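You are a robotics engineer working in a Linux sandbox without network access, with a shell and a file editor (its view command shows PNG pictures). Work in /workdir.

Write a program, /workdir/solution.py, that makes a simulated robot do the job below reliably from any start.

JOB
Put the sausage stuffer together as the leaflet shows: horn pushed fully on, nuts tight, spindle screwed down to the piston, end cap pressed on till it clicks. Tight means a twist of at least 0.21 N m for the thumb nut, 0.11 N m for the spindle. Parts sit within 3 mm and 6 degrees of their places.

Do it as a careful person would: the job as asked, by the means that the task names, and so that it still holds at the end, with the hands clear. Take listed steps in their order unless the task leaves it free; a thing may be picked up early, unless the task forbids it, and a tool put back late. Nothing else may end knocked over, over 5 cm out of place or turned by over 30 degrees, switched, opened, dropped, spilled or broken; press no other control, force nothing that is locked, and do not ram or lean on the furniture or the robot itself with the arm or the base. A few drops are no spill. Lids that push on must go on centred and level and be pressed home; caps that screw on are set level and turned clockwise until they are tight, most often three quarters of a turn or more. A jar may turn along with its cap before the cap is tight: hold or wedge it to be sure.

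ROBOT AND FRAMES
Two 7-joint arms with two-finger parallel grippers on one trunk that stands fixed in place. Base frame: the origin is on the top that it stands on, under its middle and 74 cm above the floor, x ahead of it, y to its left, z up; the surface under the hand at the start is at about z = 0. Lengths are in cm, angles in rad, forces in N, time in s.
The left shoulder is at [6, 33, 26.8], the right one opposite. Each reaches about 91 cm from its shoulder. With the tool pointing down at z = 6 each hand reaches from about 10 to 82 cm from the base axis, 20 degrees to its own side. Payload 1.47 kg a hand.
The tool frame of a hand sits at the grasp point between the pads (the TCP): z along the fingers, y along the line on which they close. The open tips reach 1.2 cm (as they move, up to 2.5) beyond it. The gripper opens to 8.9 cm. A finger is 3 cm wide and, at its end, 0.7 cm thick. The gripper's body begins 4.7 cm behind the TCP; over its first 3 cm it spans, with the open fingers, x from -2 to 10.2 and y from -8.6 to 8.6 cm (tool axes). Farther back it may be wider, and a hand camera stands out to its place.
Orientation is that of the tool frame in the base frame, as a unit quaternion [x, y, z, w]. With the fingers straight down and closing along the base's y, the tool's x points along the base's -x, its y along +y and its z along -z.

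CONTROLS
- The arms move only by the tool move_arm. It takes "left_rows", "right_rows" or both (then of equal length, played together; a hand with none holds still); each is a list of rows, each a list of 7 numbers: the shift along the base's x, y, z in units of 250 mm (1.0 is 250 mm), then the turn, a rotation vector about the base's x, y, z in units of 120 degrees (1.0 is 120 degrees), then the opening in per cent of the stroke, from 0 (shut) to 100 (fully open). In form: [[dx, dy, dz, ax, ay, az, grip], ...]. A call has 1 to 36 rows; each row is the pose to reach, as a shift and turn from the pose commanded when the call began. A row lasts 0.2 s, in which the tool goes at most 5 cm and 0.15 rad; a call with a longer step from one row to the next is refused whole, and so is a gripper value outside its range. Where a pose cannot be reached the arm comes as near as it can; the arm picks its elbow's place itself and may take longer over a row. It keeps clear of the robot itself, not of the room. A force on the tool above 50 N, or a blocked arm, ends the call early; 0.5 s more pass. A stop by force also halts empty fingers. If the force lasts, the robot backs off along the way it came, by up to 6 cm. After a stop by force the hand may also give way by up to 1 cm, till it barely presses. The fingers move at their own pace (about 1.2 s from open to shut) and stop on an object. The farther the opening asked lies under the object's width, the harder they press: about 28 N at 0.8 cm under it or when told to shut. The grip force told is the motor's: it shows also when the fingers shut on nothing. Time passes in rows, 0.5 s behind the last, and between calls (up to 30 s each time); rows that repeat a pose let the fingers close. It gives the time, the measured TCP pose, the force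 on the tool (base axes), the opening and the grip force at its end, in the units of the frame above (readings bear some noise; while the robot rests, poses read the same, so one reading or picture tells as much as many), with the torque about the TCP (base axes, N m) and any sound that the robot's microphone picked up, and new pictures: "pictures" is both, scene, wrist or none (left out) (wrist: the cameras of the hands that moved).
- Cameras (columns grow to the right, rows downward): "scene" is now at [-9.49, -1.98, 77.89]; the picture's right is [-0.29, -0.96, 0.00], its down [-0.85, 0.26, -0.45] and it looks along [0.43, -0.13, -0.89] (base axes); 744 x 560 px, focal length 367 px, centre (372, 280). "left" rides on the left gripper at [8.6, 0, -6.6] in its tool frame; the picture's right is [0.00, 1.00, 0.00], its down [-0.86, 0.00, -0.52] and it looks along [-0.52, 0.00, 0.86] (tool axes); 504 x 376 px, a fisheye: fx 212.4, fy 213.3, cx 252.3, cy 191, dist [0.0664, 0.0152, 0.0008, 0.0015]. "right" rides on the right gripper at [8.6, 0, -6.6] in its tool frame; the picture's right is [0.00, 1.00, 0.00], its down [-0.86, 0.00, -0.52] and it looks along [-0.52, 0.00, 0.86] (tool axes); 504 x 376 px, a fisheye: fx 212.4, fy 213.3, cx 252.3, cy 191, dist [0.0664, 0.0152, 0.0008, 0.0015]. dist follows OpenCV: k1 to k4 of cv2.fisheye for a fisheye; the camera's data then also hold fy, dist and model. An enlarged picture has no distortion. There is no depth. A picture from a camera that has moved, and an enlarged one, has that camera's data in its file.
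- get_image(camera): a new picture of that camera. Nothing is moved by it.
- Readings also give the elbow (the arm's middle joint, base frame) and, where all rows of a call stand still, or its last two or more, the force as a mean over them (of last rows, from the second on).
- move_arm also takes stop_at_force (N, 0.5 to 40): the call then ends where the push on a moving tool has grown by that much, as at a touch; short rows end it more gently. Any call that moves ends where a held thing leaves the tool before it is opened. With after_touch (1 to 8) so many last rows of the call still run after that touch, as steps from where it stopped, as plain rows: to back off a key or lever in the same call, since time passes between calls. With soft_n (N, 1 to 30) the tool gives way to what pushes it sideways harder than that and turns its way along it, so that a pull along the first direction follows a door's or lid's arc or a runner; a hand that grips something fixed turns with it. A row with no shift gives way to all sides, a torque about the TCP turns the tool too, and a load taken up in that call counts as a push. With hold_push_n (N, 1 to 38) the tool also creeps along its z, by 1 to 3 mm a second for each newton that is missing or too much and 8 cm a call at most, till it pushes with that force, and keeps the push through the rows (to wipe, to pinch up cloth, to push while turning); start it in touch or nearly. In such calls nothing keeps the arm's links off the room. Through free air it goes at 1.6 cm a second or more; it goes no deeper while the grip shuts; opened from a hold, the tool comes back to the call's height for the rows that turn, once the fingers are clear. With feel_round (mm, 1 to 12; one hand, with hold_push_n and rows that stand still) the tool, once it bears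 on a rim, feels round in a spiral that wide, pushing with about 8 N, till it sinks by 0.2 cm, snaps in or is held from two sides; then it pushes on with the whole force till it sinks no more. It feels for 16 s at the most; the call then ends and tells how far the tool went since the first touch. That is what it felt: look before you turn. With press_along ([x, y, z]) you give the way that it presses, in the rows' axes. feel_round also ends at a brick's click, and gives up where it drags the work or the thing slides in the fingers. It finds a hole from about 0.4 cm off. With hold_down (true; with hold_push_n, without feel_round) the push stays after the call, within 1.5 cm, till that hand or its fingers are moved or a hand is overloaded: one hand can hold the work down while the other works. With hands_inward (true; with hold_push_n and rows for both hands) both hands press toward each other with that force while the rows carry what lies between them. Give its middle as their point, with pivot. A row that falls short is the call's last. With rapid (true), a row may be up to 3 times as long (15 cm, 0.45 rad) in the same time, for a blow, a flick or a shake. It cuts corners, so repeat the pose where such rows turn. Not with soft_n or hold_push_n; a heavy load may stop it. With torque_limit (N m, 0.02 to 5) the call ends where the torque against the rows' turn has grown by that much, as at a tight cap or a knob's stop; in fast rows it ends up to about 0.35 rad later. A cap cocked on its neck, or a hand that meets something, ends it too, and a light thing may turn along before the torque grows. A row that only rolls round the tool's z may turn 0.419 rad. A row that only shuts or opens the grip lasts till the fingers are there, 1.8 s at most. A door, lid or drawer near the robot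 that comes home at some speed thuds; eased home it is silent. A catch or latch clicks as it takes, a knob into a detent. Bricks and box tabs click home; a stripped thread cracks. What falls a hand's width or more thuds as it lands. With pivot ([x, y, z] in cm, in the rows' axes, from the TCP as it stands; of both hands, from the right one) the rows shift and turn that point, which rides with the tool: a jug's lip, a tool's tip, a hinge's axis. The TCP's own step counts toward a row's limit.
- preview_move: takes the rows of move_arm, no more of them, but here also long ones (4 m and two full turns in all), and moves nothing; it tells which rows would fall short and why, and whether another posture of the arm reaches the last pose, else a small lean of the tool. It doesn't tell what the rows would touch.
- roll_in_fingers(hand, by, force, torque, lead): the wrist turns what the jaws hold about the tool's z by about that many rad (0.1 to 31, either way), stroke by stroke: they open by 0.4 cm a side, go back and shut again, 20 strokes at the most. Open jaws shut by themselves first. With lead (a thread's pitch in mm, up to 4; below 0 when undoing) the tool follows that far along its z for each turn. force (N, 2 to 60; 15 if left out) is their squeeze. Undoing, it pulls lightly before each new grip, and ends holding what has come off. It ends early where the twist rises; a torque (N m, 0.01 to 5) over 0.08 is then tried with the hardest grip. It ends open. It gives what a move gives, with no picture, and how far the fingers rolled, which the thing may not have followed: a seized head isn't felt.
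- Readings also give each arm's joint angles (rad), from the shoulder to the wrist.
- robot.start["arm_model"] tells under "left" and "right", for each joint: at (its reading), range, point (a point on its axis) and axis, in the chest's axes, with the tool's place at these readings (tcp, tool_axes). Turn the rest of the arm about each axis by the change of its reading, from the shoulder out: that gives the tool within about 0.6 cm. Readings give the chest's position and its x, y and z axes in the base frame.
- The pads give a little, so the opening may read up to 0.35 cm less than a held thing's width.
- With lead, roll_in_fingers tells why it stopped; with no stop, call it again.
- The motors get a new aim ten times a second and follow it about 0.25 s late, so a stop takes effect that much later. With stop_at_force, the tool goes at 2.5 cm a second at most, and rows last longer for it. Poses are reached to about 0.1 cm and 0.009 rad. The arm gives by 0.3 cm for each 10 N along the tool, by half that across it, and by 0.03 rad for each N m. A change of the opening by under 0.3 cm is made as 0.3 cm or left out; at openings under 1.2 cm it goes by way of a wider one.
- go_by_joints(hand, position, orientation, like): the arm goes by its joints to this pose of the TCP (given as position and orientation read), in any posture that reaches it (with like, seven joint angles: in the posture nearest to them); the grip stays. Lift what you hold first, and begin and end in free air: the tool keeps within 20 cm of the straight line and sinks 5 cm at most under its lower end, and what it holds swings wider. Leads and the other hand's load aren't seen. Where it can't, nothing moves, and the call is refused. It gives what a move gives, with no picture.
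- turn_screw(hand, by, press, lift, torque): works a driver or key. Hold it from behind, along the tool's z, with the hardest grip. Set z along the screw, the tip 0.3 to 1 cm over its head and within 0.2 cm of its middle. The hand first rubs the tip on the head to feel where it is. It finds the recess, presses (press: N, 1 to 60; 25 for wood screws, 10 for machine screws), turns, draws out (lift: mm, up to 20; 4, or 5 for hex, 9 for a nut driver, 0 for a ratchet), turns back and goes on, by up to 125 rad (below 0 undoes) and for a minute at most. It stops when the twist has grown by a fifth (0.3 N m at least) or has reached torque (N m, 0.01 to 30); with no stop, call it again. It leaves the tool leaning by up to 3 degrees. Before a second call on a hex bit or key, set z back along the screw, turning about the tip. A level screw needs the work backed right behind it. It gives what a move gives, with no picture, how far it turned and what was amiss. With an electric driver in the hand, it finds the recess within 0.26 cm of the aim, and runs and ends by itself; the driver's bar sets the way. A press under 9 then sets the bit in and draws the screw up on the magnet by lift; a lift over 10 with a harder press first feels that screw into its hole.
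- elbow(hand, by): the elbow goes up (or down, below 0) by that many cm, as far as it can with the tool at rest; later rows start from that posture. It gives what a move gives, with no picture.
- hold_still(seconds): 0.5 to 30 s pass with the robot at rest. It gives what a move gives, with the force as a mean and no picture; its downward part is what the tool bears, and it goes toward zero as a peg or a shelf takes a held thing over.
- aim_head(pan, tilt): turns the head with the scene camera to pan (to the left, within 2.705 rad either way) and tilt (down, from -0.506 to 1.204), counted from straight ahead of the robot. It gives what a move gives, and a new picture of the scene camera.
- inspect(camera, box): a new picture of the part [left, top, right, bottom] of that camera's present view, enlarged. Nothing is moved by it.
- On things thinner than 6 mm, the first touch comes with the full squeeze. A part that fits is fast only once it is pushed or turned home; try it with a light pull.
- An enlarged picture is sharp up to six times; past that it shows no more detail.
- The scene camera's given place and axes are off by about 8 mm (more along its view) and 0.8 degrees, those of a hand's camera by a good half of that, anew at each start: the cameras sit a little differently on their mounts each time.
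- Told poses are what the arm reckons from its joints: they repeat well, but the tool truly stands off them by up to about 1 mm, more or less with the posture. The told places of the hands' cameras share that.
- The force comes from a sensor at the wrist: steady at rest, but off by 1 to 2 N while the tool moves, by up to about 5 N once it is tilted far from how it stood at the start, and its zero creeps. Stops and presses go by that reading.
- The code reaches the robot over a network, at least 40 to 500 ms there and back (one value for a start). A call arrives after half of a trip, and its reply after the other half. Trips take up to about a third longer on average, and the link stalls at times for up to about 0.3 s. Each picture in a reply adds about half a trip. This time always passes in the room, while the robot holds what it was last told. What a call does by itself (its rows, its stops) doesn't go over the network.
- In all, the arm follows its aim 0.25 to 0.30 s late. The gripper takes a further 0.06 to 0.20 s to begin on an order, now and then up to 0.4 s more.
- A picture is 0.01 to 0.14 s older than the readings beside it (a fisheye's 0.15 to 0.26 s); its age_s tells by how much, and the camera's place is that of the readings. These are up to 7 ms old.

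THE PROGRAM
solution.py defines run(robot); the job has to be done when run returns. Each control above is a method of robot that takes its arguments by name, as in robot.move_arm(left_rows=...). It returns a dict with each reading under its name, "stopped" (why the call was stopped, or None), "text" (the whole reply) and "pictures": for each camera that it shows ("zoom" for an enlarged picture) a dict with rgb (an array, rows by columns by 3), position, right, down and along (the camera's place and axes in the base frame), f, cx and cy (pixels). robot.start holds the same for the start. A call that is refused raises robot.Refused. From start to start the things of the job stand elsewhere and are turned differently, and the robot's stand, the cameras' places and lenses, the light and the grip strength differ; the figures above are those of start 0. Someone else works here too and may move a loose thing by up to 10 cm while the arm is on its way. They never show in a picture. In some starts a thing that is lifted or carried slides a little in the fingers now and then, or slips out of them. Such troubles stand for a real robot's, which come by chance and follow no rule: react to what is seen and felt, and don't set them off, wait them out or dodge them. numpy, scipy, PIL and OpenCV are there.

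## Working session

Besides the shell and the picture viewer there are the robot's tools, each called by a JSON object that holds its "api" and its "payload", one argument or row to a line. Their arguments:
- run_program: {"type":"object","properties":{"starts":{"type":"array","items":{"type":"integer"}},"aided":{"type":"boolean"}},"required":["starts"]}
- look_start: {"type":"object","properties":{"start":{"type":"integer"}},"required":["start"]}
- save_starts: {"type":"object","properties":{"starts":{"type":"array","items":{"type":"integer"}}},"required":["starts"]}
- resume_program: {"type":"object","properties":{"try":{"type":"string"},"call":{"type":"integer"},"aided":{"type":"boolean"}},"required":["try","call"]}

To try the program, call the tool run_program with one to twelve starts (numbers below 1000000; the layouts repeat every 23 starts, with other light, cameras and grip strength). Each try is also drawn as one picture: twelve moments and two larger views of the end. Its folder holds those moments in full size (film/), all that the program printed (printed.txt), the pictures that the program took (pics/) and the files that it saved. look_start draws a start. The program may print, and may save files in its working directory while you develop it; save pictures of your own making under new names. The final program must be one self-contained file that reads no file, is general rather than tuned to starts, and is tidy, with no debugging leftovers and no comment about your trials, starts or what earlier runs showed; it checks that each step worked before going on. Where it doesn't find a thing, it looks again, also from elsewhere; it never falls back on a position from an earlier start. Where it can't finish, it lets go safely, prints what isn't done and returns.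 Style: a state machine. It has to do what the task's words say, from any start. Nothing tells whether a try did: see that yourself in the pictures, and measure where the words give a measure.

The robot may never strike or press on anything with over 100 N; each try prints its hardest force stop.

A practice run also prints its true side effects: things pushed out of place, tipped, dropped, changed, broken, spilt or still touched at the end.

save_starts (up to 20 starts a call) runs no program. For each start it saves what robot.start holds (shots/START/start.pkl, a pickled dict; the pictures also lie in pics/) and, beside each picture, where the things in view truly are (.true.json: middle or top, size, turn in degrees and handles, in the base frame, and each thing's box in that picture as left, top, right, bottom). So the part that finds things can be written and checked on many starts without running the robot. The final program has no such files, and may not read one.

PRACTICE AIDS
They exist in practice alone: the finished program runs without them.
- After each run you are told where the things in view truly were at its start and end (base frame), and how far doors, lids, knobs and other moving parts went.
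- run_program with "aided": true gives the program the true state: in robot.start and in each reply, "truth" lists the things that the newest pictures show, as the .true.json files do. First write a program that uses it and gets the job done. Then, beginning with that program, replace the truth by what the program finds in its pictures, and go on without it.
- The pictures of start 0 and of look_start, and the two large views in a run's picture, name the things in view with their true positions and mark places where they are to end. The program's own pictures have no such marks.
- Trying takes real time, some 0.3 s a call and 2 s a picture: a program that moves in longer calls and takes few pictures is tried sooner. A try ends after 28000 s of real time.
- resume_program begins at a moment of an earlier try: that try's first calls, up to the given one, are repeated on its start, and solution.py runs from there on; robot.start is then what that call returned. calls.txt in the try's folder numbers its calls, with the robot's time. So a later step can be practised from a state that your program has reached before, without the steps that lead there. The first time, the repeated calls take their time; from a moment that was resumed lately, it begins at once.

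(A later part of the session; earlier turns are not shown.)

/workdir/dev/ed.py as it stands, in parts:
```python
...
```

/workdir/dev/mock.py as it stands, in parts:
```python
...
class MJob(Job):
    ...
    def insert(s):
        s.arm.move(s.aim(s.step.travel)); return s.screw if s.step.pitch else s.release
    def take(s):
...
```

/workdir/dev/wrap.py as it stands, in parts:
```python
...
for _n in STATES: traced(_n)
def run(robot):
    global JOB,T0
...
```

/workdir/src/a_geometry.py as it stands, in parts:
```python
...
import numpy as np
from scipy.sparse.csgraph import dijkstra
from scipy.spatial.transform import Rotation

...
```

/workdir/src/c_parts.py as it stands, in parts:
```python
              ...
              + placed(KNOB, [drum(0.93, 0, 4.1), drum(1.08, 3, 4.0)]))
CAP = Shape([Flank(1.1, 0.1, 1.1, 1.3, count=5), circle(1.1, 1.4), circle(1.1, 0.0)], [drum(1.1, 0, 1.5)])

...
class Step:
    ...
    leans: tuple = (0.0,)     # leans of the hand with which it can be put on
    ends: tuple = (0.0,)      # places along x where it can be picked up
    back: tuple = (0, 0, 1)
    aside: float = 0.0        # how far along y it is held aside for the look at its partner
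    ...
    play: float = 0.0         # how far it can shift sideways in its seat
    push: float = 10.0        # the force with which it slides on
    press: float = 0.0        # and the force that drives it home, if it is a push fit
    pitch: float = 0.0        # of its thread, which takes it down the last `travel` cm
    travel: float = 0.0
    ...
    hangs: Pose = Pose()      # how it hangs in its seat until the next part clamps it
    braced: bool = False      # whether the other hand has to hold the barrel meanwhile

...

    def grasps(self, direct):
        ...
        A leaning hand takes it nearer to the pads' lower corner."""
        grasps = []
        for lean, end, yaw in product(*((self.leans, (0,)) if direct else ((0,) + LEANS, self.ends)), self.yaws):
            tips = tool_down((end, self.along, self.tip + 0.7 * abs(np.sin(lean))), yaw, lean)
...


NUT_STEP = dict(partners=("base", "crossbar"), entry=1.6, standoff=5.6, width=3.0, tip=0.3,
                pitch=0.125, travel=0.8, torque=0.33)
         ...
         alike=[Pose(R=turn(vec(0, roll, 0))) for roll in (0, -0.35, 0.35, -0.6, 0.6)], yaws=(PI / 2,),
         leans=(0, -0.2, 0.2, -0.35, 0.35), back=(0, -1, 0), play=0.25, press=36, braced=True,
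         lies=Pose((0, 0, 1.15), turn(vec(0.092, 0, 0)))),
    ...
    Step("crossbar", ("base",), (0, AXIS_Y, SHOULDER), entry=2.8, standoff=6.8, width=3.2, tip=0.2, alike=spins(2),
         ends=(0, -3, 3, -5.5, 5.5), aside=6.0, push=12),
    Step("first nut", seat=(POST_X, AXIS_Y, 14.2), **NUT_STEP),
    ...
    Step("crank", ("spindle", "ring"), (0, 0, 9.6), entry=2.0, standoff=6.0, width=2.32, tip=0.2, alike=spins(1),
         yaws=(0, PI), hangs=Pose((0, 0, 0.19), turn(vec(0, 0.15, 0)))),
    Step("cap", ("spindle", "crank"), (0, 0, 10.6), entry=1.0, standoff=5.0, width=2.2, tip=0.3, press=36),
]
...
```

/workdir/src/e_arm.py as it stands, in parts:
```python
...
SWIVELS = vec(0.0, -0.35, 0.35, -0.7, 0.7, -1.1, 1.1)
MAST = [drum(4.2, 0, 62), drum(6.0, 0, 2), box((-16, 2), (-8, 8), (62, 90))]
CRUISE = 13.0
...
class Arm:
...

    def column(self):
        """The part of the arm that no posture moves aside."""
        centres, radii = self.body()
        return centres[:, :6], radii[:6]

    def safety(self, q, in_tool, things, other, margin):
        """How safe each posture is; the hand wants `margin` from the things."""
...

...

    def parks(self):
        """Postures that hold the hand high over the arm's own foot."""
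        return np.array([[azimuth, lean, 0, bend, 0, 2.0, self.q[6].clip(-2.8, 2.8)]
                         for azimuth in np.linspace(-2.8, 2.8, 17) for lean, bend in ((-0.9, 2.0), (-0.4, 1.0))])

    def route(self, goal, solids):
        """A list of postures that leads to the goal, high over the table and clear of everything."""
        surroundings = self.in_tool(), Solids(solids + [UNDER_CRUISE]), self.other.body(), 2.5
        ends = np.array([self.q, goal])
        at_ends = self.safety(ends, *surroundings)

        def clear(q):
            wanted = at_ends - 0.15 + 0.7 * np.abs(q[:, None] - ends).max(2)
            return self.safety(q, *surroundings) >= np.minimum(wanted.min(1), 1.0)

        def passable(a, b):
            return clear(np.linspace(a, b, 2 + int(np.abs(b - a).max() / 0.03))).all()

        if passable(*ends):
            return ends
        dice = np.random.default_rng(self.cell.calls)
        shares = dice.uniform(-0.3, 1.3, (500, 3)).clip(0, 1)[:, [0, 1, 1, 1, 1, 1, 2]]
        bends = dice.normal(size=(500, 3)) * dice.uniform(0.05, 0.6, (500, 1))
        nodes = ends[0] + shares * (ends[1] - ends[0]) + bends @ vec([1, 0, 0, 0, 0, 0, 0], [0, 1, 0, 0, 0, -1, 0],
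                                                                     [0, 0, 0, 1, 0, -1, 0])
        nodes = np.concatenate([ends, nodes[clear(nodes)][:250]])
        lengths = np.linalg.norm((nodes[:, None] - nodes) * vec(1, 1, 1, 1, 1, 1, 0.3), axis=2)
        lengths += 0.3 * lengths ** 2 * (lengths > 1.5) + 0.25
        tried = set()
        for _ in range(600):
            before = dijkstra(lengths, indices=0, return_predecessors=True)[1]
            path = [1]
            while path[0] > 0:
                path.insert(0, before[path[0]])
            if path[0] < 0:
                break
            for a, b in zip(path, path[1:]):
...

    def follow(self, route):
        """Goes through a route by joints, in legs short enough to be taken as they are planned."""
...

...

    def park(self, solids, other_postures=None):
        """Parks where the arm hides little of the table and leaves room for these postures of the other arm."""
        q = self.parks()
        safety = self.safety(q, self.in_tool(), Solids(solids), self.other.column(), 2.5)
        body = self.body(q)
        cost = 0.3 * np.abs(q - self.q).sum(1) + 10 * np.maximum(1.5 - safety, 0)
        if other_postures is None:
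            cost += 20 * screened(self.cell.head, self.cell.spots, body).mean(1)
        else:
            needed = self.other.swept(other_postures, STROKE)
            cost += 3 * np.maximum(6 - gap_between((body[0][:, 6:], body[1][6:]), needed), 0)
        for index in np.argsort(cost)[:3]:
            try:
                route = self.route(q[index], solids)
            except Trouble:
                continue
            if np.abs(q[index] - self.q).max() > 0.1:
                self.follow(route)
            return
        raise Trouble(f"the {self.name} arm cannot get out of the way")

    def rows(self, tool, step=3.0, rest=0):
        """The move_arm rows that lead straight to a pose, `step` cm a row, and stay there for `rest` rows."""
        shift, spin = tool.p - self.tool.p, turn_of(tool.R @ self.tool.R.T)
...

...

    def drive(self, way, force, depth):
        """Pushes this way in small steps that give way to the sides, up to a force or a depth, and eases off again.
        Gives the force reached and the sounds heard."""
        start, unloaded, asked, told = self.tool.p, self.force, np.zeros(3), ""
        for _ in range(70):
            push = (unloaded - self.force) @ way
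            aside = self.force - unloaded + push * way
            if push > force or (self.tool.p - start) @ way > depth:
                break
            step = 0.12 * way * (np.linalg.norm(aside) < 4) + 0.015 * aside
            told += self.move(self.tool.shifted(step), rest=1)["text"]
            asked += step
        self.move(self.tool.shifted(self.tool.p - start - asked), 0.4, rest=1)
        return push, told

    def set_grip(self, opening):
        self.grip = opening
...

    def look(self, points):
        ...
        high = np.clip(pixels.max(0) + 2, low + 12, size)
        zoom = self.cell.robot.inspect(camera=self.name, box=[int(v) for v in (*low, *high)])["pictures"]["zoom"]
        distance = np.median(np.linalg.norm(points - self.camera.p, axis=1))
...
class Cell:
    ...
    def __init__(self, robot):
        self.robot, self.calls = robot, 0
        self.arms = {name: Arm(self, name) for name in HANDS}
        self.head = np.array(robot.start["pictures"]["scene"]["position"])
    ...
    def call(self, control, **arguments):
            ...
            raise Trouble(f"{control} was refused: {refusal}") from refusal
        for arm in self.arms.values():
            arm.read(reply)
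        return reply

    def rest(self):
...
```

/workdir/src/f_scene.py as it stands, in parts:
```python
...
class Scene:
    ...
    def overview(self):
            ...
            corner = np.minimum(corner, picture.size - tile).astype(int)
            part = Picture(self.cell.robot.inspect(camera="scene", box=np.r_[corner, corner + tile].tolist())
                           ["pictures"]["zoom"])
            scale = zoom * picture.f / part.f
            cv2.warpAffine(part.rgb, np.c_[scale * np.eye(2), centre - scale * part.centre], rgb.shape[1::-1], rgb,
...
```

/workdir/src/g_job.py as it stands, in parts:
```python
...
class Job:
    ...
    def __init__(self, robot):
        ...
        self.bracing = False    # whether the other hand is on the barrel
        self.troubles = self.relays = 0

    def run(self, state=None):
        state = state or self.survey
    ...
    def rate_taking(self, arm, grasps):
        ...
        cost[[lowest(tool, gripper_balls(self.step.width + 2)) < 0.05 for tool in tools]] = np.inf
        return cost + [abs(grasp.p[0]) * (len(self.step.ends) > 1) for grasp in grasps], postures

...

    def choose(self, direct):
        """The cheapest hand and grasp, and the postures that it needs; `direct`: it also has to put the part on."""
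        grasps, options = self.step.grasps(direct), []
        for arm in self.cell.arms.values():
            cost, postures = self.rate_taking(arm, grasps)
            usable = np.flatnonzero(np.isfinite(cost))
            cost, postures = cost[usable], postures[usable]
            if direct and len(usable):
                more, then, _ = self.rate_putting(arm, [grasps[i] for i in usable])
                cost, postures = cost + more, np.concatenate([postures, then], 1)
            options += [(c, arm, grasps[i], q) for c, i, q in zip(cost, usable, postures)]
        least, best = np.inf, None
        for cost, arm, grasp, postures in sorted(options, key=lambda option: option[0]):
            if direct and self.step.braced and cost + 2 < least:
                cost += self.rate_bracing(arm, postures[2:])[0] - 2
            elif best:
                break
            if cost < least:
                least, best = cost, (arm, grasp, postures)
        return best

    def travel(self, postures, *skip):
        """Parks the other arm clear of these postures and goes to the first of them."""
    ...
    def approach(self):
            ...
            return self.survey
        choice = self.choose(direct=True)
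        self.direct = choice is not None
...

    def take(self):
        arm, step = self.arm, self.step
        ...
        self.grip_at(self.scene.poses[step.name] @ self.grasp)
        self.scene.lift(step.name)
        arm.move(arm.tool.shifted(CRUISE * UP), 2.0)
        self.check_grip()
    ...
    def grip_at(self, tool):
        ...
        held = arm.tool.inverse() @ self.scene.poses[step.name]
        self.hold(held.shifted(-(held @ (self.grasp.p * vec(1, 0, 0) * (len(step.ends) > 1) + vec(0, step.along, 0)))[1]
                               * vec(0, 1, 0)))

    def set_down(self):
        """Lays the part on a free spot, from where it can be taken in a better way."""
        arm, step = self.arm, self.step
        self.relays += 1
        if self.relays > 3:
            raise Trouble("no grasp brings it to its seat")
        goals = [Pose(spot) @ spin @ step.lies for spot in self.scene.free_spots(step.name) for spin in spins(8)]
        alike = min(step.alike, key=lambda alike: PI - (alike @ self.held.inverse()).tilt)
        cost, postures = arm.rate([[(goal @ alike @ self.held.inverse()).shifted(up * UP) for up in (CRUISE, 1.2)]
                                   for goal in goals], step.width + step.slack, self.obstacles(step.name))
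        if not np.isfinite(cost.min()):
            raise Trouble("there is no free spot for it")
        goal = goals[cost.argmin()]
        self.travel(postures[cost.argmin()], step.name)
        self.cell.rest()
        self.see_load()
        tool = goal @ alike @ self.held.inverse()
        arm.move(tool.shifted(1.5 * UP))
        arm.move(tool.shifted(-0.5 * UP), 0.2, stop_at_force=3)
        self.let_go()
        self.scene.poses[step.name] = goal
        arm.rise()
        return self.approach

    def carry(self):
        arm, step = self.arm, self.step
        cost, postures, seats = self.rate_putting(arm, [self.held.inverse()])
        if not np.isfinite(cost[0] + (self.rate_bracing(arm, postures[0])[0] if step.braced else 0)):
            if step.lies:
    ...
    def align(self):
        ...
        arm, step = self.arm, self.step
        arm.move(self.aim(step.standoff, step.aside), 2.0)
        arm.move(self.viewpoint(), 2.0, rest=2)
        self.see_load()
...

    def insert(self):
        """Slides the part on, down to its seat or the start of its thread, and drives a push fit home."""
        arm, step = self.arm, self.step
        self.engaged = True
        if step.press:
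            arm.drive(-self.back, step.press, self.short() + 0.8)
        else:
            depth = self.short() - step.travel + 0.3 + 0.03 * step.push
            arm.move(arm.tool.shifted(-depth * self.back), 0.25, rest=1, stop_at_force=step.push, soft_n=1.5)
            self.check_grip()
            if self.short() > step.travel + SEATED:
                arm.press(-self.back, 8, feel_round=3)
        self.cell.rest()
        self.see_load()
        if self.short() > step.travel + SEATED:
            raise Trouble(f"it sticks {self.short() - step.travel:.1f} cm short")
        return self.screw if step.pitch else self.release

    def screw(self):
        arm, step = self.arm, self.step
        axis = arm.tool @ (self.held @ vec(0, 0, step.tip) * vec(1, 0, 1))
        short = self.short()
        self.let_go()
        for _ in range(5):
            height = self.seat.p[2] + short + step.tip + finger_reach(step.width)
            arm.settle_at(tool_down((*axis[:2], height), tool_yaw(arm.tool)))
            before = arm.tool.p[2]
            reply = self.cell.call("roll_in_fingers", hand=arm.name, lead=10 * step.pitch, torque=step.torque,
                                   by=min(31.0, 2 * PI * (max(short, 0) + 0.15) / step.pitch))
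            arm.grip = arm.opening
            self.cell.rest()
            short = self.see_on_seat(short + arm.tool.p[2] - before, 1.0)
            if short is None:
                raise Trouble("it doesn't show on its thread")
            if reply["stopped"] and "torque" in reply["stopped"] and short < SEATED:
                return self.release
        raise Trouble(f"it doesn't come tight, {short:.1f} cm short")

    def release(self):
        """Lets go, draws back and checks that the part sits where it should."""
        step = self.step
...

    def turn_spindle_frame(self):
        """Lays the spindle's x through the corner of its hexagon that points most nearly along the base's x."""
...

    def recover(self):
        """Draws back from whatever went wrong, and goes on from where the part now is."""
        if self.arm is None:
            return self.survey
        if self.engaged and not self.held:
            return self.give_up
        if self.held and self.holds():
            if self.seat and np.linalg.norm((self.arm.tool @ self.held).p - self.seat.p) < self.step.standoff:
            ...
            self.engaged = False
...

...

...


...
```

```bash
cd /workdir; cat > dev/t8.py <<'E'
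import sys; sys.argv=sys.argv[:1]+sys.argv[1:]; __name__='x'
exec(open('/workdir/dev/mock.py').read())
old=Arm.route
def parts(s,q,in_tool,things,other,margin):
    near,middle,hand=s.chain.balls(q,in_tool); c,r=joined([(near[0][:,5:],near[1][5:]),middle,hand])
    ua,fa=(middle[0][:,:2],middle[1][:2]),(middle[0][:,-2:],middle[1][-2:])
    return np.array([gap_between(hand,joined([near,ua]))/2,gap_between(fa,near),gap_between((c,r),other)/2,(s.cell.room.distance(c)-r).min(1)/2,(things.distance(hand[0])-hand[1]).min(1)/margin,(s.chain.slack(q)-.01)/.08]).T
def route(s,goal,solids):
    try: return old(s,goal,solids)
    except Trouble:
        sur=s.in_tool(),Solids(solids+[UNDER_CRUISE]),s.other.body(),2.5
        print('\n',s.name,'from',s.q.round(2),s.tool.p.round(0),'to',goal.round(2),s.chain.pose(goal).p.round(0),'other',s.other.q.round(2),s.other.tool.p.round(0))
        print(parts(s,np.linspace(s.q,goal,9),*sur).round(1).T); print('table',s.cell.table.p,np.degrees(s.cell.table.yaw), s.chain.low,s.chain.high)
        raise SystemExit
Arm.route=route
for n in map(int,sys.argv[1:]):
    r=Mock(n); j=MJob(r); j.scene=MScene(j.cell); j.log=[]; r.width=lambda:j.step.width; j.scene.truth=truth_poses(layout(n))
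    try: j.run()
    except SystemExit: pass
E
OMP_NUM_THREADS=1 timeout 500 python dev/t8.py 5 19 22 3
```

```text
 right from [ 0.75  0.09  0.12  1.79 -0.01  1.27 -2.27] [39.  5. 28.] to [-0.35 -0.9   0.    2.    0.    2.   -2.27] [ 21. -38.  47.] other [-0.35 -0.9   0.    2.    0.    2.    2.59] [21. 38. 47.]
[[15.8 15.7 15.7 14.8 13.8 12.7 11.2  9.9  8.7]
 [22.7 22.5 22.2 21.9 21.6 21.4 21.1 20.8 20.5]
 [11.2 14.9 18.2 18.4 18.2 18.  17.7 17.2 16.7]
 [ 3.5  2.6  1.1  0.1 -0.2 -0.   0.7  1.   0.9]
 [ 1.2  2.8  4.3  5.5  6.6  7.5  8.1  8.6  8.7]
 [ 9.6  9.6  9.6  9.6  9.6  9.6  9.6  9.6  9.6]]
table [24. 14.  0.] 0.0 [-3.054 -2.025 -3.054 -0.052 -3.054 -1.658 -3.054] [3.054 2.059 3.054 3.159 3.054 3.107 3.054]

 right from [-0.35 -0.9   0.    2.    0.    2.   -2.41] [ 21. -38.  47.] to [ 1.02  0.27  0.    1.72  0.    1.15 -2.3 ] [35. 14. 22.] other [ 0.7 -0.9  0.   2.   0.   2.  -2.3] [18. 23. 47.]
[[ 8.8 10.3 11.9 13.4 14.7 15.7 15.8 15.8 15.9]
 [20.5 20.8 21.2 21.6 21.9 22.3 22.6 22.9 23.3]
 [19.2 19.8 19.6 17.9 15.8 13.4 11.1  8.1  4.8]
 [ 1.4  1.4  0.7 -0.1  0.2  1.2  3.   4.1  4.2]
 [14.1 13.9 13.4 12.6 10.6  8.9  7.3  4.5  2. ]
 [ 8.   8.1  8.3  8.5  8.6  8.8  9.   9.1  9.3]]
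table [33. 13.  0.] 0.0 [-3.054 -2.025 -3.054 -0.052 -3.054 -1.658 -3.054] [3.054 2.059 3.054 3.159 3.054 3.107 3.054]

 right from [-0.35 -0.9   0.    2.    0.    2.   -2.4 ] [ 21. -38.  47.] to [ 1.06  0.32  0.    1.65  0.    1.17 -2.3 ] [34. 16. 22.] other [ 0.7 -0.9  0.   2.   0.   2.  -2.3] [18. 23. 47.]
[[ 8.8 10.4 12.1 13.5 14.9 15.8 15.9 15.9 16. ]
 [20.5 20.9 21.4 21.8 22.3 22.7 23.1 23.5 23.9]
 [19.2 19.8 19.5 17.8 15.5 13.  10.6  7.4  4.1]
 [ 1.4  1.4  0.6 -0.1  0.3  1.5  3.5  4.1  4.2]
 [14.1 14.  13.5 12.3  9.6  8.2  7.9  4.5  3. ]
 [ 8.1  8.2  8.4  8.5  8.7  8.8  9.   9.1  9.3]]
table [33. 13.  0.] 0.0 [-3.054 -2.025 -3.054 -0.052 -3.054 -1.658 -3.054] [3.054 2.059 3.054 3.159 3.054 3.107 3.054]

 right from [ 0.04 -0.12 -0.1   2.51  0.08  0.4  -0.2 ] [ 52. -35.  16.] to [ 1.29  0.07  0.    2.29  0.22  0.45 -0.46] [20. 17. 16.] other [ 1.05 -0.9   0.    2.    0.    2.    2.51] [14. 19. 47.]
[[11.5 11.7 12.  12.2 12.5 12.7 12.9 13.1 13.3]
 [13.8 14.2 14.6 15.  15.4 15.8 16.2 16.6 16.9]
 [19.  19.3 19.3 17.8 15.9 12.9  9.7  6.3  3.4]
 [ 4.3  4.   4.5  5.9  8.2  7.5  6.6  5.6  3.3]
 [ 1.1 -1.2 -1.5 -0.8  0.7  1.2  1.2  1.1  1.1]
 [ 7.9  8.3  8.6  9.   9.3  9.7 10.  10.4 10.7]]
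table [ 32.327 -18.439   0.   ] 1.0 [-3.054 -2.025 -3.054 -0.052 -3.054 -1.658 -3.054] [3.054 2.059 3.054 3.159 3.054 3.107 3.054]
```

```bash
cd /workdir; python - <<'E'
exec(open('dev/ed.py').read())
sub(A,'from scipy.sparse.csgraph import dijkstra\n','')
between(E,'    def parks(self):','    def follow(self, route):','''    def parks(self):
        """Postures that hold the hand high over the arm's own foot."""
        return np.array([[azimuth, lean, 0, bend, 0, 2.0, self.q[6].clip(-2.8, 2.8)]
                         for azimuth in np.linspace(-2.8, 2.8, 17) for lean, bend in PARKS])

    def route(self, goal, solids):
        """A list of postures that leads to the goal, high over the table and clear of everything. Two trees of
        paths grow from the ends toward random postures, ever farther from the straight way, until they meet."""
        surroundings = self.in_tool(), Solids(solids + [UNDER_CRUISE]), self.other.body(), 2.5
        ends = np.array([self.q, goal])
        at_ends = self.safety(ends, *surroundings)

        def reach(a, b, wanted):
            way = np.linspace(a, b, 2 + int(np.abs(b - a).max() / 0.03))
            near_ends = at_ends - 0.15 + 0.7 * np.abs(way[:, None] - ends).max(2)
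            blocked = np.flatnonzero(self.safety(way, *surroundings) < np.minimum(near_ends.min(1), wanted))
            return way[max(blocked[0] - 4, 0)] if len(blocked) else b

        dice, trees = np.random.default_rng(self.cell.calls), ([[ends[0]]], [[ends[1]]])
        for attempt in range(900):
            wanted, spread = np.interp(attempt, (300, 900), (1.0, 0.6)), min(attempt / 100, 0.8)
            shares = dice.uniform(-0.3, 1.3, 3).clip(0, 1)[[0, 1, 1, 1, 1, 1, 2]]
            target = ends[0] + shares * (ends[1] - ends[0]) + spread * dice.normal(size=5) @ BENDS if attempt else goal
            for tree in trees[::-1 if attempt % 2 else 1]:
                path = min(tree, key=lambda path: np.linalg.norm((path[-1] - target)[:6]))
                target = reach(path[-1], target, wanted)
                tree.append(path + [target])
            if trees[0][-1][-1] is trees[1][-1][-1]:
                path, route = trees[0][-1] + trees[1][-1][-2::-1], [0]
                while route[-1] < len(path) - 1:
                    route.append(next((k for k in range(len(path) - 1, route[-1] + 1, -1)
                                       if reach(path[route[-1]], path[k], wanted) is path[k]), route[-1] + 1))
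                return [path[k] for k in route]
        raise Trouble(f"the {self.name} arm finds no clear route")

''')
between(E,'    def park(self, solids, other_postures=None):','    def rows(self','''    def park(self, solids, other_postures=None):
        """Parks where the arm hides little of the table, or leaves room for these postures of the other arm."""
        q = self.parks()
        ways = np.linspace(self.q, q, 9)[2:].reshape(-1, 7)
        safety = self.safety(ways, self.in_tool(), Solids(solids), self.other.column(), 2.5).reshape(-1, len(q))
        body = self.body(q)
        cost = 0.3 * np.abs(q - self.q).sum(1) + 10 * np.maximum(1.5 - safety[-1], 0) + 4 * (safety.min(0) < 1)
        if other_postures is None:
            cost += 20 * screened(self.cell.head, self.cell.spots, body).mean(1)
        else:
            needed = self.other.swept(other_postures, STROKE)
            cost += 3 * np.maximum(6 - gap_between((body[0][:, 6:], body[1][6:]), needed), 0)
        for index in np.argsort(cost)[:3]:
            try:
                route = self.route(q[index], solids)
            except Trouble:
                continue
            if np.abs(q[index] - self.q).max() > 0.1:
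                self.follow(route)
            return
        raise Trouble(f"the {self.name} arm cannot get out of the way")

''')
sub(E,'''MAST = [''','''PARKS = (-0.9, 2.0), (-0.4, 1.0), (-0.1, 0.7)       # lean of the upper arm, bend of the elbow
BENDS = vec([1, 0, 0, 0, 0, 0, 0], [0, 0.6, 0, 0, 0, -0.6, 0], [0, 0, 0, 0.6, 0, -0.6, 0], [-0.7, 0, 0.7, 0, 0, 0, 0],
            [0, 0, 0, 0, 0, 0, 1])      # changes of posture that keep the hand about upright
MAST = [''')
E
cat > dev/mockall.sh <<'E'
#!/bin/bash
# usage: mockall.sh from to
export OMP_NUM_THREADS=1; cd /workdir
timeout 3000 python dev/mock.py $(seq $1 2 $2) > /tmp/m1.txt 2>&1 &
timeout 3000 python dev/mock.py $(seq $(($1+1)) 2 $2) > /tmp/m2.txt 2>&1; wait
cat /tmp/m1.txt /tmp/m2.txt | grep -v "is put together" | sed 's/first :/n1:/; s/second:/n2:/' | cut -c1-200
E
chmod +x dev/mockall.sh; sed -i 's/print(.==.,n,end=. .); j.run(); print(.  .,/print("==",n); j.run(); print("  ",n,/' dev/mock.py; dev/mockall.sh 0 22 | grep -v "^== "
```

```text
   0 dish:r barrel:r horn:r/0.40(c3) piston:r/0.50 piston:l crossb:r n1:l n2:l spindl:l ring:l crank:r cap:r legs 83 cpu 13
   2 dish:r barrel:r horn:l/0.40(c4) piston:l(c10) crossb:l n1:l n2:r spindl:r ring:l crank:l/0.35 crank:l cap:r/0.50(c8) cap:r legs 85 cpu 13
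   4 dish:r barrel:r horn:l/0.40(c4) piston:l crossb:r n1:l n2:l spindl:l ring:l crank:l cap:r/0.50 cap:r legs 75 cpu 14
   6 dish:r barrel:r horn:l/0.40 piston:r crossb:l n1:r n2:r spindl:r ring:l(c3) crank:r cap:l legs 82 cpu 13
   8 dish:l [put c5] barrel:l horn:l/0.40(c6) piston:l crossb:l n1:l n2:l spindl:r ring:l crank:l cap:l legs 85 cpu 14
   10 dish:l barrel:l horn:l/0.63(c5) [put c7] piston:l crossb:l n1:l n2:r spindl:r ring:l crank:l cap:l legs 84 cpu 15
   12 dish:r/0.35 dish:r barrel:r horn:l/0.40(c4) piston:l/0.20 piston:l crossb:r n1:r n2:r spindl:r ring:r crank:r cap:r legs 74 cpu 13
   14 dish:r barrel:l(c7) horn:l/0.40(c4) piston:r crossb:l n1:r n2:r spindl:r ring:r crank:l cap:l legs 87 cpu 16
   16 dish:l barrel:l horn:r/0.40 [put c8] piston:r(c9) crossb:r n1:r n2:l spindl:l ring:l crank:l cap:r legs 86 cpu 14
cap: it lies too badly for this grasp
   18 dish:r barrel:r horn:r/0.50(c5) horn:l/0.09 piston:l crossb:r n1:r n2:r spindl:r ring:r crank:r cap:r/0.50(c7) cap:r legs 92 cpu 17
second nut: it lies too badly for this grasp
   20 dish:r/0.50(c4) dish:l barrel:l horn:r/0.40(c4) piston:r crossb:r n1:r(c6) n2:l/0.35(c3) second:l spindl:l ring:l crank:l/0.50 crank:l cap:l legs 98 cpu 19
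ring: it lies too badly for this grasp
   22 dish:l barrel:l horn:l/0.40(c4) horn:r/0.09 piston:l crossb:l n1:l/0.50(c4) first :l n2:l spindl:l ring:r/0.35 ring:r crank:l/0.50(c3) crank:l cap:r legs 106 cpu 18
first nut: it lies too badly for this grasp
   1 dish:r barrel:r horn:r/0.40(c4) piston:l/0.35 piston:l crossb:r n1:l/0.35 first :l n2:r spindl:r ring:r/0.50(c8) ring:r crank:r cap:r legs 91 cpu 15
   3 dish:r dish:l barrel:r horn:r/0.40(c3) piston:r/0.35 piston:r crossb:r/0.35(c3) crossb:r n1:r n2:r spindl:r ring:r(c6) crank:r cap:r legs 92 cpu 13
   5 dish:r barrel:l horn:l/0.40(c4) piston:l/0.20 piston:l crossb:l n1:l/0.50 first :l n2:l/0.50 second:l spindl:r ring:l crank:l cap:l/0.35 cap:r legs 109 cpu 19
   7 dish:r/0.20 dish:r barrel:l horn:l/0.40(c3) piston:l crossb:l n1:l n2:l spindl:l ring:l crank:l cap:r legs 78 cpu 14
   9 dish:r barrel:r horn:r/0.40(c4) piston:r crossb:l n1:l(c4) n2:r spindl:r ring:r crank:r cap:r legs 73 cpu 11
   11 dish:r barrel:l horn:r/0.40(c4) piston:r crossb:r n1:r(c8) n2:r spindl:r ring:r crank:r cap:r legs 71 cpu 12
barrel: it lies too badly for this grasp
   13 dish:r/0.20 dish:r barrel:r/0.35 barrel:r horn:r/0.40(c4) piston:r crossb:l n1:r(c5) n2:r spindl:r ring:r crank:r cap:r legs 94 cpu 14
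dish: it lies too badly for this grasp
   15 dish:l/0.35(c11) dish:l barrel:r horn:r/0.40 piston:l crossb:r n1:l n2:r spindl:r ring:r crank:r cap:r legs 97 cpu 13
   17 dish:r barrel:l(c6) horn:r/0.40(c4) piston:r/0.50 piston:l crossb:l n1:l n2:l spindl:l ring:l crank:l/0.50(c10) crank:l cap:r legs 84 cpu 11
crank: neither hand can take it
crank: neither hand can take it
crank: neither hand can take it
crank: neither hand can take it
crank: neither hand can take it
crank: neither hand can take it
Not done: crank, cap
   19 dish:r barrel:r horn:l/0.40(c4) piston:l crossb:l n1:l n2:l spindl:l ring:l legs 64 cpu 12
   21 dish:r barrel:r horn:r/0.40(c5) piston:r crossb:r(c7) n1:r n2:l spindl:l ring:l crank:l cap:l legs 70 cpu 12
```

```bash
cd /workdir; cat > dev/t9.py <<'E'
import sys; __name__='x'
exec(open('/workdir/dev/mock.py').read())
def parts(s,q,in_tool,things,other,margin):
    near,middle,hand=s.chain.balls(q,in_tool); c,r=joined([(near[0][:,5:],near[1][5:]),middle,hand])
    ua,fa=(middle[0][:,:2],middle[1][:2]),(middle[0][:,-2:],middle[1][-2:])
    return np.array([gap_between(hand,joined([near,ua]))/2,gap_between(fa,near),gap_between((c,r),other)/2,(s.cell.room.distance(c)-r).min(1)/2,(things.distance(hand[0])-hand[1]).min(1)/margin,(s.chain.slack(q)-.01)/.08]).T
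n=int(sys.argv[1]); name=sys.argv[2]
r=Mock(n); j=MJob(r); j.scene=MScene(j.cell); j.log=[]; r.width=lambda:j.step.width; j.scene.truth=truth_poses(layout(n)); j.scene.find(None)
j.todo=[s for s in STEPS if s.name==name]; P=j.scene.poses[name]; print(P.p,np.degrees(P.yaw))
for k,Q in j.scene.poses.items(): print(k,Q.p.round(0),end='; ')
print()
for arm in j.cell.arms.values():
  for g in j.step.grasps(False):
    t=(P@g).shifted(1.2*UP); q,f=arm.chain.postures(np.tile(t.p,(7,1)),np.tile(t.R,(7,1,1)),SWIVELS)
    s=parts(arm,q,gripper_balls(j.step.width+2),Solids(j.obstacles(name)),arm.other.column(),.8); b=np.argmax(s.min(1)-99*~f)
    print(arm.name,'lean %.2f yaw %.0f'%(PI-t.tilt,np.degrees(tool_yaw(t))),f[b],s[b].round(1),q[b].round(1),'low %.2f'%lowest(P@g,gripper_balls(j.step.width+2)))
E
python dev/t9.py 19 crank
```

```text
[15.993 38.562  0.   ] -63.0
base [30. 14.  0.]; dish [45. -3.  0.]; barrel [30. -3.  0.]; horn [38. 35.  3.]; piston [ 11. -18.   0.]; crossbar [ 42. -22.   0.]; ring [46. 19.  0.]; crank [16. 39.  0.]; first nut [37. -6.  0.]; second nut [17.  0.  0.]; spindle [38. 28.  1.]; cap [34. 51.  0.]; leaflet [61. 13.  0.]; rest [38. 32.  0.]; 
left lean 0.00 yaw -63 False [-1.7 -2.8 21.9  5.6 14.7 -4.4] [-0.5 -1.9  0.4  3.5  0.4  1.6  1.5] low 0.34
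left lean 0.00 yaw 117 False [-1.1 -1.1 22.7  6.1 14.3 -2.8] [-0.3 -1.5 -1.1  3.4 -1.2  1.5 -1.2] low 0.34
left lean 0.20 yaw -63 False [-1.7 -2.6 23.4  7.  15.  -4.4] [-0.1 -1.9  0.   3.5 -0.2  1.6  1.9] low 0.40
left lean 0.20 yaw 117 True [-1.8 -3.3 18.5  2.2 15.8 -4.3] [-1.  -1.9 -1.1  3.5 -0.8  1.7 -1.8] low 0.40
left lean 0.20 yaw -63 True [-1.8 -3.3 18.5  2.3 15.8 -4.3] [-1.  -1.9 -1.1  3.5 -0.8  1.7  1.3] low 0.40
left lean 0.20 yaw 117 False [-1.7 -2.5 23.4  7.  11.4 -4.4] [-0.1 -1.9  0.   3.5 -0.2  1.6 -1.2] low 0.40
left lean 0.35 yaw -63 True [-0.5 -0.1 24.5  8.1 14.6 -2.1] [ 0.5 -1.6 -1.1  3.3 -1.2  1.8  2.7] low 0.43
left lean 0.35 yaw 117 True [-1.2 -1.7 16.3 -0.6 16.1 -2.2] [-1.3 -1.3  0.7  3.3  0.9  1.4 -2.6] low 0.43
left lean 0.35 yaw -63 True [-1.2 -1.7 16.4 -0.6 16.1 -2.2] [-1.3 -1.3  0.7  3.3  0.9  1.4  0.5] low 0.43
left lean 0.35 yaw 117 True [-0.5 -0.1 24.5  8.1  9.4 -2.1] [ 0.5 -1.6 -1.1  3.3 -1.2  1.8 -0.4] low 0.43
left lean 0.50 yaw -63 True [ 0.   2.  25.9  9.4 13.7 -0.6] [ 1.  -1.2 -1.1  3.2 -1.2  1.7  3.1] low 0.45
left lean 0.50 yaw 117 True [ 0.1 -0.3 20.6  3.4 16.4 -0.8] [-1.7 -0.9  0.7  3.2  0.9  1.3 -2.9] low 0.45
left lean 0.50 yaw -63 True [ 0.1 -0.3 20.6  3.4 16.4 -0.8] [-1.7 -0.9  0.7  3.2  0.9  1.3  0.2] low 0.45
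left lean 0.50 yaw 117 True [ 0.   2.  25.9  9.4  7.7 -0.6] [ 1.  -1.2 -1.1  3.2 -1.2  1.7 -0.1] low 0.45
right lean 0.00 yaw -63 True [15.9 27.7 -0.1  0.2 15.6  7.4] [ 1.4  1.3  0.   0.6  0.   1.3 -0.6] low 0.34
right lean 0.00 yaw 117 True [15.9 27.7 -0.1  0.2 13.4  6.4] [1.4 1.3 0.  0.6 0.  1.3 2.5] low 0.34
right lean 0.20 yaw -63 True [16.4 27.2 -0.1  0.6 15.3 13. ] [ 1.4  1.   0.   1.1  0.2  0.9 -0.7] low 0.40
right lean 0.20 yaw 117 False [16.2 27.2 -0.4  3.5 10.7  1.8] [ 1.1  1.4  1.1  0.8 -1.1  1.6  2.9] low 0.40
right lean 0.20 yaw -63 False [16.2 27.2 -0.4  3.5 11.7  8.6] [ 1.1  1.4  1.1  0.8 -1.1  1.6 -0.2] low 0.40
right lean 0.20 yaw 117 True [16.4 27.2 -0.1  2.9 11.4  5.7] [ 1.2  1.   0.4  1.1 -0.2  0.9  2.6] low 0.40
right lean 0.35 yaw -63 True [16.3 26.  -0.1  3.7 12.9 13.8] [ 1.1  0.9  0.4  1.3 -0.1  0.6 -0.7] low 0.43
right lean 0.35 yaw 117 False [15.8 27.7 -0.7  0.5  9.8  3.2] [ 1.3  1.4  0.7  0.5 -0.8  1.8  2.8] low 0.43
right lean 0.35 yaw -63 False [15.8 27.7 -0.7  0.4  9.8  6.8] [ 1.3  1.4  0.7  0.5 -0.8  1.8 -0.4] low 0.43
right lean 0.35 yaw 117 True [16.3 24.  -0.1  4.   9.4  1.7] [ 0.7  1.3  1.1  1.3 -1.   0.9  2.9] low 0.43
right lean 0.50 yaw -63 True [16.1 25.3  0.   1.  13.7 14.9] [ 1.4  0.9  0.   1.5  0.6  0.5 -1.2] low 0.45
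right lean 0.50 yaw 117 False [14.9 27.6 -1.3 -0.1  5.4  2.8] [ 1.4  1.4  0.7  0.5 -0.9  1.9  2.8] low 0.45
right lean 0.50 yaw -63 False [15.7 27.6 -1.3 -0.1  5.4  6.4] [ 1.4  1.4  0.7  0.5 -0.9  1.9 -0.3] low 0.45
right lean 0.50 yaw 117 True [16.1 25.3  0.   1.   7.7 13.5] [1.4 0.9 0.  1.5 0.6 0.5 2. ] low 0.45
```

```bash
cd /workdir; python - <<'E'
exec(open('dev/ed.py').read())
# ---- steps
sub(C,'''    ends: tuple = (0.0,)      # places along x where it can be picked up
''','''    spare: tuple = ()         # other places (x, height of the tips, directions) where it can be picked up
''')
sub(C,'''    push: float = 10.0        # the force with which it slides on
    press: float = 0.0        # and the force that drives it home, if it is a push fit
''','''    push: float = 10.0        # the force with which it goes on
    click: float = 0.0        # the force on its top that then makes it click
''')
sub(C,'''    braced: bool = False      # whether the other hand has to hold the barrel meanwhile''','''    braced: bool = False      # whether it is a push fit, for which the other hand has to hold the barrel''')
between(C,'''        grasps = []
        for lean, end''','NUT_STEP','''        grasps, places = [], ((0, self.tip, self.yaws),) + (() if direct else self.spare)
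        for lean, (x, tip, yaws) in product(self.leans if direct else (0,) + LEANS, places):
            for alike, yaw in product(self.alike, yaws):
                tips = tool_down((x, self.along, tip + 0.7 * abs(np.sin(lean))), yaw, lean)
                grasps.append(alike @ tips @ Pose((-0.8 * np.sign(lean), 0, -finger_reach(self.width))))
        return grasps


''')
sub(C,'play=0.25, press=36, braced','play=0.25, push=36, braced')
sub(C,'ends=(0, -3, 3, -5.5, 5.5), aside','spare=tuple((x, 0.2, (0,)) for x in (-3, 3, -5.5, 5.5)), aside')
sub(C,'yaws=(0, PI), hangs','yaws=(0, PI), spare=((KNOB.p[0], 1.8, np.arange(12) * PI / 6),), hangs')
sub(C,'tip=0.3, press=36),','tip=0.3, click=38),')
sub(C,'CAP = Shape(','CAP_TOP = 1.8\nCAP = Shape(')
# ---- arm
sub(E,'''        centres, radii = self.body()
        return centres[:, :6], radii[:6]''','''        centres, radii = self.body()
        return np.c_[centres[:, :5].transpose(0, 2, 1), self.chain.points[1][None, :, None]].transpose(0, 2, 1), radii[:6]''')
between(E,'    def column(self):','    def safety','''    def column(self):
        """The part of the arm that no posture moves aside."""
        centres, radii = self.body()
        return np.r_[centres[0, :5], self.chain.points[1:2]][None], radii[:6]

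''')
between(E,'    def drive(self','    def set_grip','''    def drive(self, way, force, depth):
        """Pushes this way in small steps that give way to the sides, up to a force or a depth, and eases off again.
        Gives the force reached."""
        start, unloaded, asked = self.tool.p, self.force, np.zeros(3)
        for _ in range(80):
            push = (unloaded - self.force) @ way
            aside = self.force - unloaded + push * way
            if push > force or (self.tool.p - start) @ way > depth:
                break
            step = 0.12 * way * (np.linalg.norm(aside) < 4) + 0.015 * aside
            self.move(self.tool.shifted(step), rest=1)
            asked += step
        self.move(self.tool.shifted(self.tool.p - start - asked), 0.4, rest=1)
        return push

''')
sub(E,'''self.cell.robot.inspect(camera=self.name, box=[int(v) for v in (*low, *high)])["pictures"]["zoom"]''','''self.cell.zoom(self.name, low, high)''')
sub(E,'''        self.robot, self.calls = robot, 0
''','''        self.robot, self.calls, self.heard = robot, 0, ""
''')
sub(E,'''        for arm in self.arms.values():
            arm.read(reply)
        return reply
''','''        self.heard += str(reply.get("heard", ""))
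        if control != "inspect":
            for arm in self.arms.values():
                arm.read(reply)
        return reply

    def zoom(self, camera, low, high):
        return self.call("inspect", camera=camera, box=[int(v) for v in (*low, *high)])["pictures"]["zoom"]
''')
sub(F,'''            part = Picture(self.cell.robot.inspect(camera="scene", box=np.r_[corner, corner + tile].tolist())
                           ["pictures"]["zoom"])
''','''            part = Picture(self.cell.zoom("scene", corner, corner + tile))
''')
# ---- job
sub(G,'''        return cost + [abs(grasp.p[0]) * (len(self.step.ends) > 1) for grasp in grasps], postures''',
'''        return cost + [0.7 * abs((grasp @ (3 * UP))[0]) * bool(self.step.spare) for grasp in grasps], postures''')
between(G,'    def choose(self, direct):','    def travel','''    def choose(self, direct):
        """The cheapest way to take the part: its cost, hand, grasp and postures; `direct`: it also puts the part on."""
        grasps, options = self.step.grasps(direct), []
        for arm in self.cell.arms.values():
            cost, postures = self.rate_taking(arm, grasps)
            usable = np.flatnonzero(np.isfinite(cost))
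            cost, postures = cost[usable], postures[usable]
            if direct and len(usable):
                more, then, _ = self.rate_putting(arm, [grasps[i] for i in usable])
                cost, postures = cost + more, np.concatenate([postures, then], 1)
            for name, posture in self.failed:
                cost += (name == arm.name) * (1 + 4 * (np.abs(postures[:, 0] - posture).max(1) < 0.4))
            options += [(c, arm, grasps[i], q) for c, i, q in zip(cost, usable, postures)]
        best = np.inf, None, None, None
        for cost, arm, grasp, postures in sorted(options, key=lambda option: option[0]):
            if direct and self.step.braced and cost < best[0]:
                cost += max(self.rate_bracing(arm, postures[2:])[0] - 2, 0)
            if cost < best[0]:
                best = cost, arm, grasp, postures
        return best

''')
sub(G,'''        self.troubles = self.relays = 0

''','''        self.failed = []        # hands and postures in which taking the part went wrong
        self.troubles = self.relays = 0

''')
between(G,'        choice = self.choose(direct=True)','    def take(self):','''        choice = direct = self.choose(direct=True)
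        if step.lies and direct[0] > (np.finfo(float).max if self.relays else 12):
            other = self.choose(direct=False)
            choice = other if other[0] + 9 < direct[0] else direct
        if not np.isfinite(choice[0]):
            raise Trouble("neither hand can take it")
        self.direct = choice is direct
        _, self.arm, self.grasp, postures = choice
        self.failed.append((self.arm.name, postures[0]))
        self.arm.set_grip(step.width + 2)
        self.travel(postures)
        self.cell.rest()
        self.see_lying(1.6)
        if not np.isfinite(self.rate_taking(self.arm, [self.grasp])[0][0]):
            raise Trouble("it lies too badly for this grasp")
        return self.take

''')
sub(G,'''        self.scene.lift(step.name)
''','''        self.failed.pop()
        self.scene.lift(step.name)
''')
between(G,'        self.hold(held.shifted(-(held @ (self.grasp.p','    def set_down','''        self.hold(held.shifted(-(held @ self.grasp.p) * vec(0, 1, 0)))

''')
sub(G,'''        arm.move(self.aim(step.standoff, step.aside), 2.0)
''','''        if arm.move(self.aim(step.standoff, step.aside), 1.0, stop_at_force=8)["stopped"]:
            raise Trouble("something is in the way")
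''') if 0 else None
between(G,'    def insert(self):','    def turn_spindle_frame','''    def insert(self):
        """Slides or pushes the part on, to its seat or to the start of its thread."""
        arm, step = self.arm, self.step
        self.engaged, self.cell.heard = True, ""
        if step.braced:
            arm.drive(-self.back, step.push, self.short() + 0.8)
        else:
            depth = self.short() - step.travel + 0.3 + 0.03 * step.push
            arm.move(arm.tool.shifted(-depth * self.back), 0.25, rest=1, stop_at_force=step.push, soft_n=1.5)
            self.check_grip()
            if self.short() > step.travel + SEATED:
                arm.press(-self.back, 8, feel_round=3)
        self.cell.rest()
        self.see_load()
        if self.short() > step.travel + SEATED:
            raise Trouble(f"it sticks {self.short() - step.travel:.1f} cm short")
        return self.screw if step.pitch else self.click if step.click else self.release

    def screw(self):
        arm, step = self.arm, self.step
        axis = arm.tool @ (self.held @ vec(0, 0, step.tip) * vec(1, 0, 1)) if self.held else self.seat.p
        short = (self.scene.poses[step.name].p - self.seat.p) @ self.back
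        self.let_go()
        for _ in range(6):
            height = self.seat.p[2] + short + step.tip + finger_reach(step.width)
            arm.settle_at(tool_down((*axis[:2], height), tool_yaw(arm.tool)))
            before = arm.tool.p[2]
            reply = self.cell.call("roll_in_fingers", hand=arm.name, lead=10 * step.pitch, torque=step.torque,
                                   by=min(31.0, 2 * PI * (max(short, 0) + 0.15) / step.pitch))
            arm.grip = arm.opening
            self.cell.rest()
            short = self.see_on_seat(short + arm.tool.p[2] - before, 1.0)
            if short is None:
                raise Trouble("it doesn't show on its thread")
            if "torque" in (reply["stopped"] or ""):
                if short < SEATED:
                    return self.release
                self.cell.call("roll_in_fingers", hand=arm.name, lead=-10 * step.pitch, by=-PI)
                arm.grip = arm.opening
                raise Trouble(f"it binds on its thread, {short:.1f} cm short")
        raise Trouble(f"it doesn't come tight, {short:.1f} cm short")

    def click(self):
        """Presses the cap home with the closed fingers; it would slide between them."""
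        arm, step = self.arm, self.step
        top = self.scene.poses[step.name].p[2] + CAP_TOP
        over = tool_down((*self.seat.p[:2], top + 0.3 + finger_reach(0)), tool_yaw(arm.tool))
        self.let_go()
        arm.move(over.shifted(UP))
        arm.set_grip(0)
        arm.settle_at(over)
        arm.drive(-UP, step.click, 1.0)
        arm.move(over.shifted(UP))
        if "snap" not in self.cell.heard and "click" not in self.cell.heard:
            raise Trouble("it doesn't click")
        return self.release

    def release(self):
        """Lets go, draws back and checks that the part sits where it should."""
        step = self.step
        self.let_go()
        self.arm.rise()
        short = self.see_on_seat(0.0, 1.2)
        if short is None or short > SEATED + step.play:
            raise Trouble("it doesn't sit on its seat")
        self.unbrace()
        self.scene.mount(step.name, self.seat @ step.hangs)
        if step.name == "spindle":
            self.turn_spindle_frame()
        self.todo.pop(0)
        self.troubles, self.relays, self.engaged, self.failed, self.seat = 0, 0, False, [], None
        return self.approach if self.todo else self.finish

''')
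between(G,'    def recover(self):','def run(robot)','''    def recover(self):
        """Draws back from whatever went wrong, and goes on from where the part now is."""
        if self.arm is None:
            return self.survey
        if self.held and self.holds():
            self.withdraw()
            return self.survey if self.scene.missing() else self.carry
        if self.held and not self.engaged:
            self.scene.forget(self.step.name)
        self.let_go()
        self.arm.rise()
        if self.engaged:
            return self.regrip
        self.unbrace()
        return self.survey if len(self.calibrated) < 2 else self.approach

    def withdraw(self):
        """Takes the held part off its partner, the way it went on, and up."""
        arm, step = self.arm, self.step
        if self.engaged and step.braced:
            arm.drive(self.back, step.push, step.entry + 0.5 - self.short())
            self.cell.rest()
            self.see_load()
            if self.short() < step.entry:
                self.let_go()
                raise Trouble("it doesn't come off again")
        elif self.engaged:
            arm.move(arm.tool.shifted((step.entry + 0.5 - self.short()) * self.back), 0.25, soft_n=1.5)
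        self.engaged = False
        self.unbrace()
        arm.rise()

    def regrip(self):
        """Takes hold again of a part that was let go on its partner but isn't home."""
        arm, step = self.arm, self.step
        short = self.see_on_seat(step.entry / 2, step.entry / 2 + 0.5)
        if short is None:
            self.engaged = False
            self.scene.forget(step.name)
            raise Trouble(f"it isn't on the {step.partners[0]}")
        if step.pitch and short < step.travel + SEATED:
            return self.screw
        tool = min((self.seat.shifted(short * self.back) @ alike @ self.grasp for alike in step.alike),
                   key=lambda tool: np.linalg.norm(turn_of(tool.R @ arm.tool.R.T)))
        self.seat = (tool @ self.grasp.inverse()).shifted(-short * self.back)
        self.scene.poses[step.name] = tool @ self.grasp.inverse()
        arm.move(tool.shifted(3 * UP))
        self.grip_at(tool)
        return self.insert

    def give_up(self):
        """Lays down what the hand holds, or leaves it on its partner, and takes the hands away."""
        try:
            if self.held and self.holds() and not self.engaged:
                self.unbrace()
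                self.arm.rise()
                self.lay_down()
        except Trouble as trouble:
            print(f"{self.step.name}: {trouble}")
        return self.finish

    def finish(self):
        try:
            if self.arm:
                self.let_go() if self.todo else None
                self.unbrace()
                self.arm.rise()
                self.arm.park(self.obstacles())
        except Trouble as trouble:
            print(trouble)
        print("Not done: " + ", ".join(step.name for step in self.todo) if self.todo else "The stuffer is put together.")
        return None


''')
between(G,'    def set_down(self):','    def carry(self):','''    def set_down(self):
        """Lays the part on a free spot, from where it can be taken in a better way."""
        self.relays += 1
        if self.relays > 3:
            raise Trouble("no grasp brings it to its seat")
        self.lay_down()
        return self.approach

    def lay_down(self):
        arm, step = self.arm, self.step
        goals = [Pose(spot) @ spin @ (step.lies or Pose()) for spot in self.scene.free_spots(step.name) for spin in spins(8)]
        alike = min(step.alike, key=lambda alike: PI - (alike @ self.held.inverse()).tilt)
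        cost, postures = arm.rate([[(goal @ alike @ self.held.inverse()).shifted(up * UP) for up in (CRUISE, 1.2)]
                                   for goal in goals], step.width + step.slack, self.obstacles(step.name))
        if not np.isfinite(cost.min()):
            raise Trouble("there is no free spot for it")
        goal = goals[cost.argmin()]
        self.travel(postures[cost.argmin()], step.name)
        self.cell.rest()
        self.see_load()
        tool = goal @ alike @ self.held.inverse()
        arm.move(tool.shifted(1.5 * UP))
        arm.move(tool.shifted(-0.5 * UP), 0.2, stop_at_force=3)
        self.let_go()
        self.scene.poses[step.name] = goal
        arm.rise()

''')
sub(G,'''                self.let_go() if self.todo else None
''','''                if self.todo:
                    self.let_go()
''')
sub('dev/mock.py',"s.arm.move(s.aim(s.step.travel)); return","s.arm.move(s.aim(s.step.travel)); s.engaged=True; return")
E
dev/mockall.sh 0 22 | grep -v "^== "
```

```text
Traceback (most recent call last):
  File "/workdir/dev/mock.py", line 69, in <module>
    print("==",n); j.run(); print("  ",n,' '.join(j.log),'legs',r.legs,'cpu',round(time.time()-t0),flush=True)
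                   ~~~~~^^
  File "src/g_job", line 32, in run
    if s.cell.table is None: s.cell.set_table(find_table(Picture(s.cell.robot.start['pictures']['scene'])))
                    ^^^^^^^
  File "src/g_job", line 528, in finish
  File "src/e_arm", line 204, in rise
  File "src/e_arm", line 190, in move
  File "src/e_arm", line 256, in call
  File "/workdir/dev/mock.py", line 28, in move_arm
    s.setq(h,q); g=rows[-1,6]/100*STROKE; s.r[f'{h}_opening']=max(g,s.width()) if g<s.width() else g; s.r[f'{h}_grip_force']=28*(g<s.width())
                                                                                    ~~~~~~~^^
  File "/workdir/dev/mock.py", line 59, in <lambda>
    n=int(a); t0=time.time(); r=Mock(n); j=MJob(r); j.scene=MScene(j.cell); j.log=[]; r.width=lambda:j.step.width
                                                                                                     ^^^^^^
  File "src/g_job", line 40, in step
    return super().calibrate()
           ^^^^^^^^^^^^
IndexError: list index out of range
Traceback (most recent call last):
  File "/workdir/dev/mock.py", line 69, in <module>
    print("==",n); j.run(); print("  ",n,' '.join(j.log),'legs',r.legs,'cpu',round(time.time()-t0),flush=True)
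                   ~~~~~^^
  File "src/g_job", line 32, in run
    if s.cell.table is None: s.cell.set_table(find_table(Picture(s.cell.robot.start['pictures']['scene'])))
                    ^^^^^^^
  File "src/g_job", line 528, in finish
  File "src/e_arm", line 204, in rise
  File "src/e_arm", line 190, in move
  File "src/e_arm", line 256, in call
  File "/workdir/dev/mock.py", line 28, in move_arm
    s.setq(h,q); g=rows[-1,6]/100*STROKE; s.r[f'{h}_opening']=max(g,s.width()) if g<s.width() else g; s.r[f'{h}_grip_force']=28*(g<s.width())
                                                                                    ~~~~~~~^^
  File "/workdir/dev/mock.py", line 59, in <lambda>
    n=int(a); t0=time.time(); r=Mock(n); j=MJob(r); j.scene=MScene(j.cell); j.log=[]; r.width=lambda:j.step.width
                                                                                                     ^^^^^^
  File "src/g_job", line 40, in step
    return super().calibrate()
           ^^^^^^^^^^^^
IndexError: list index out of range
```

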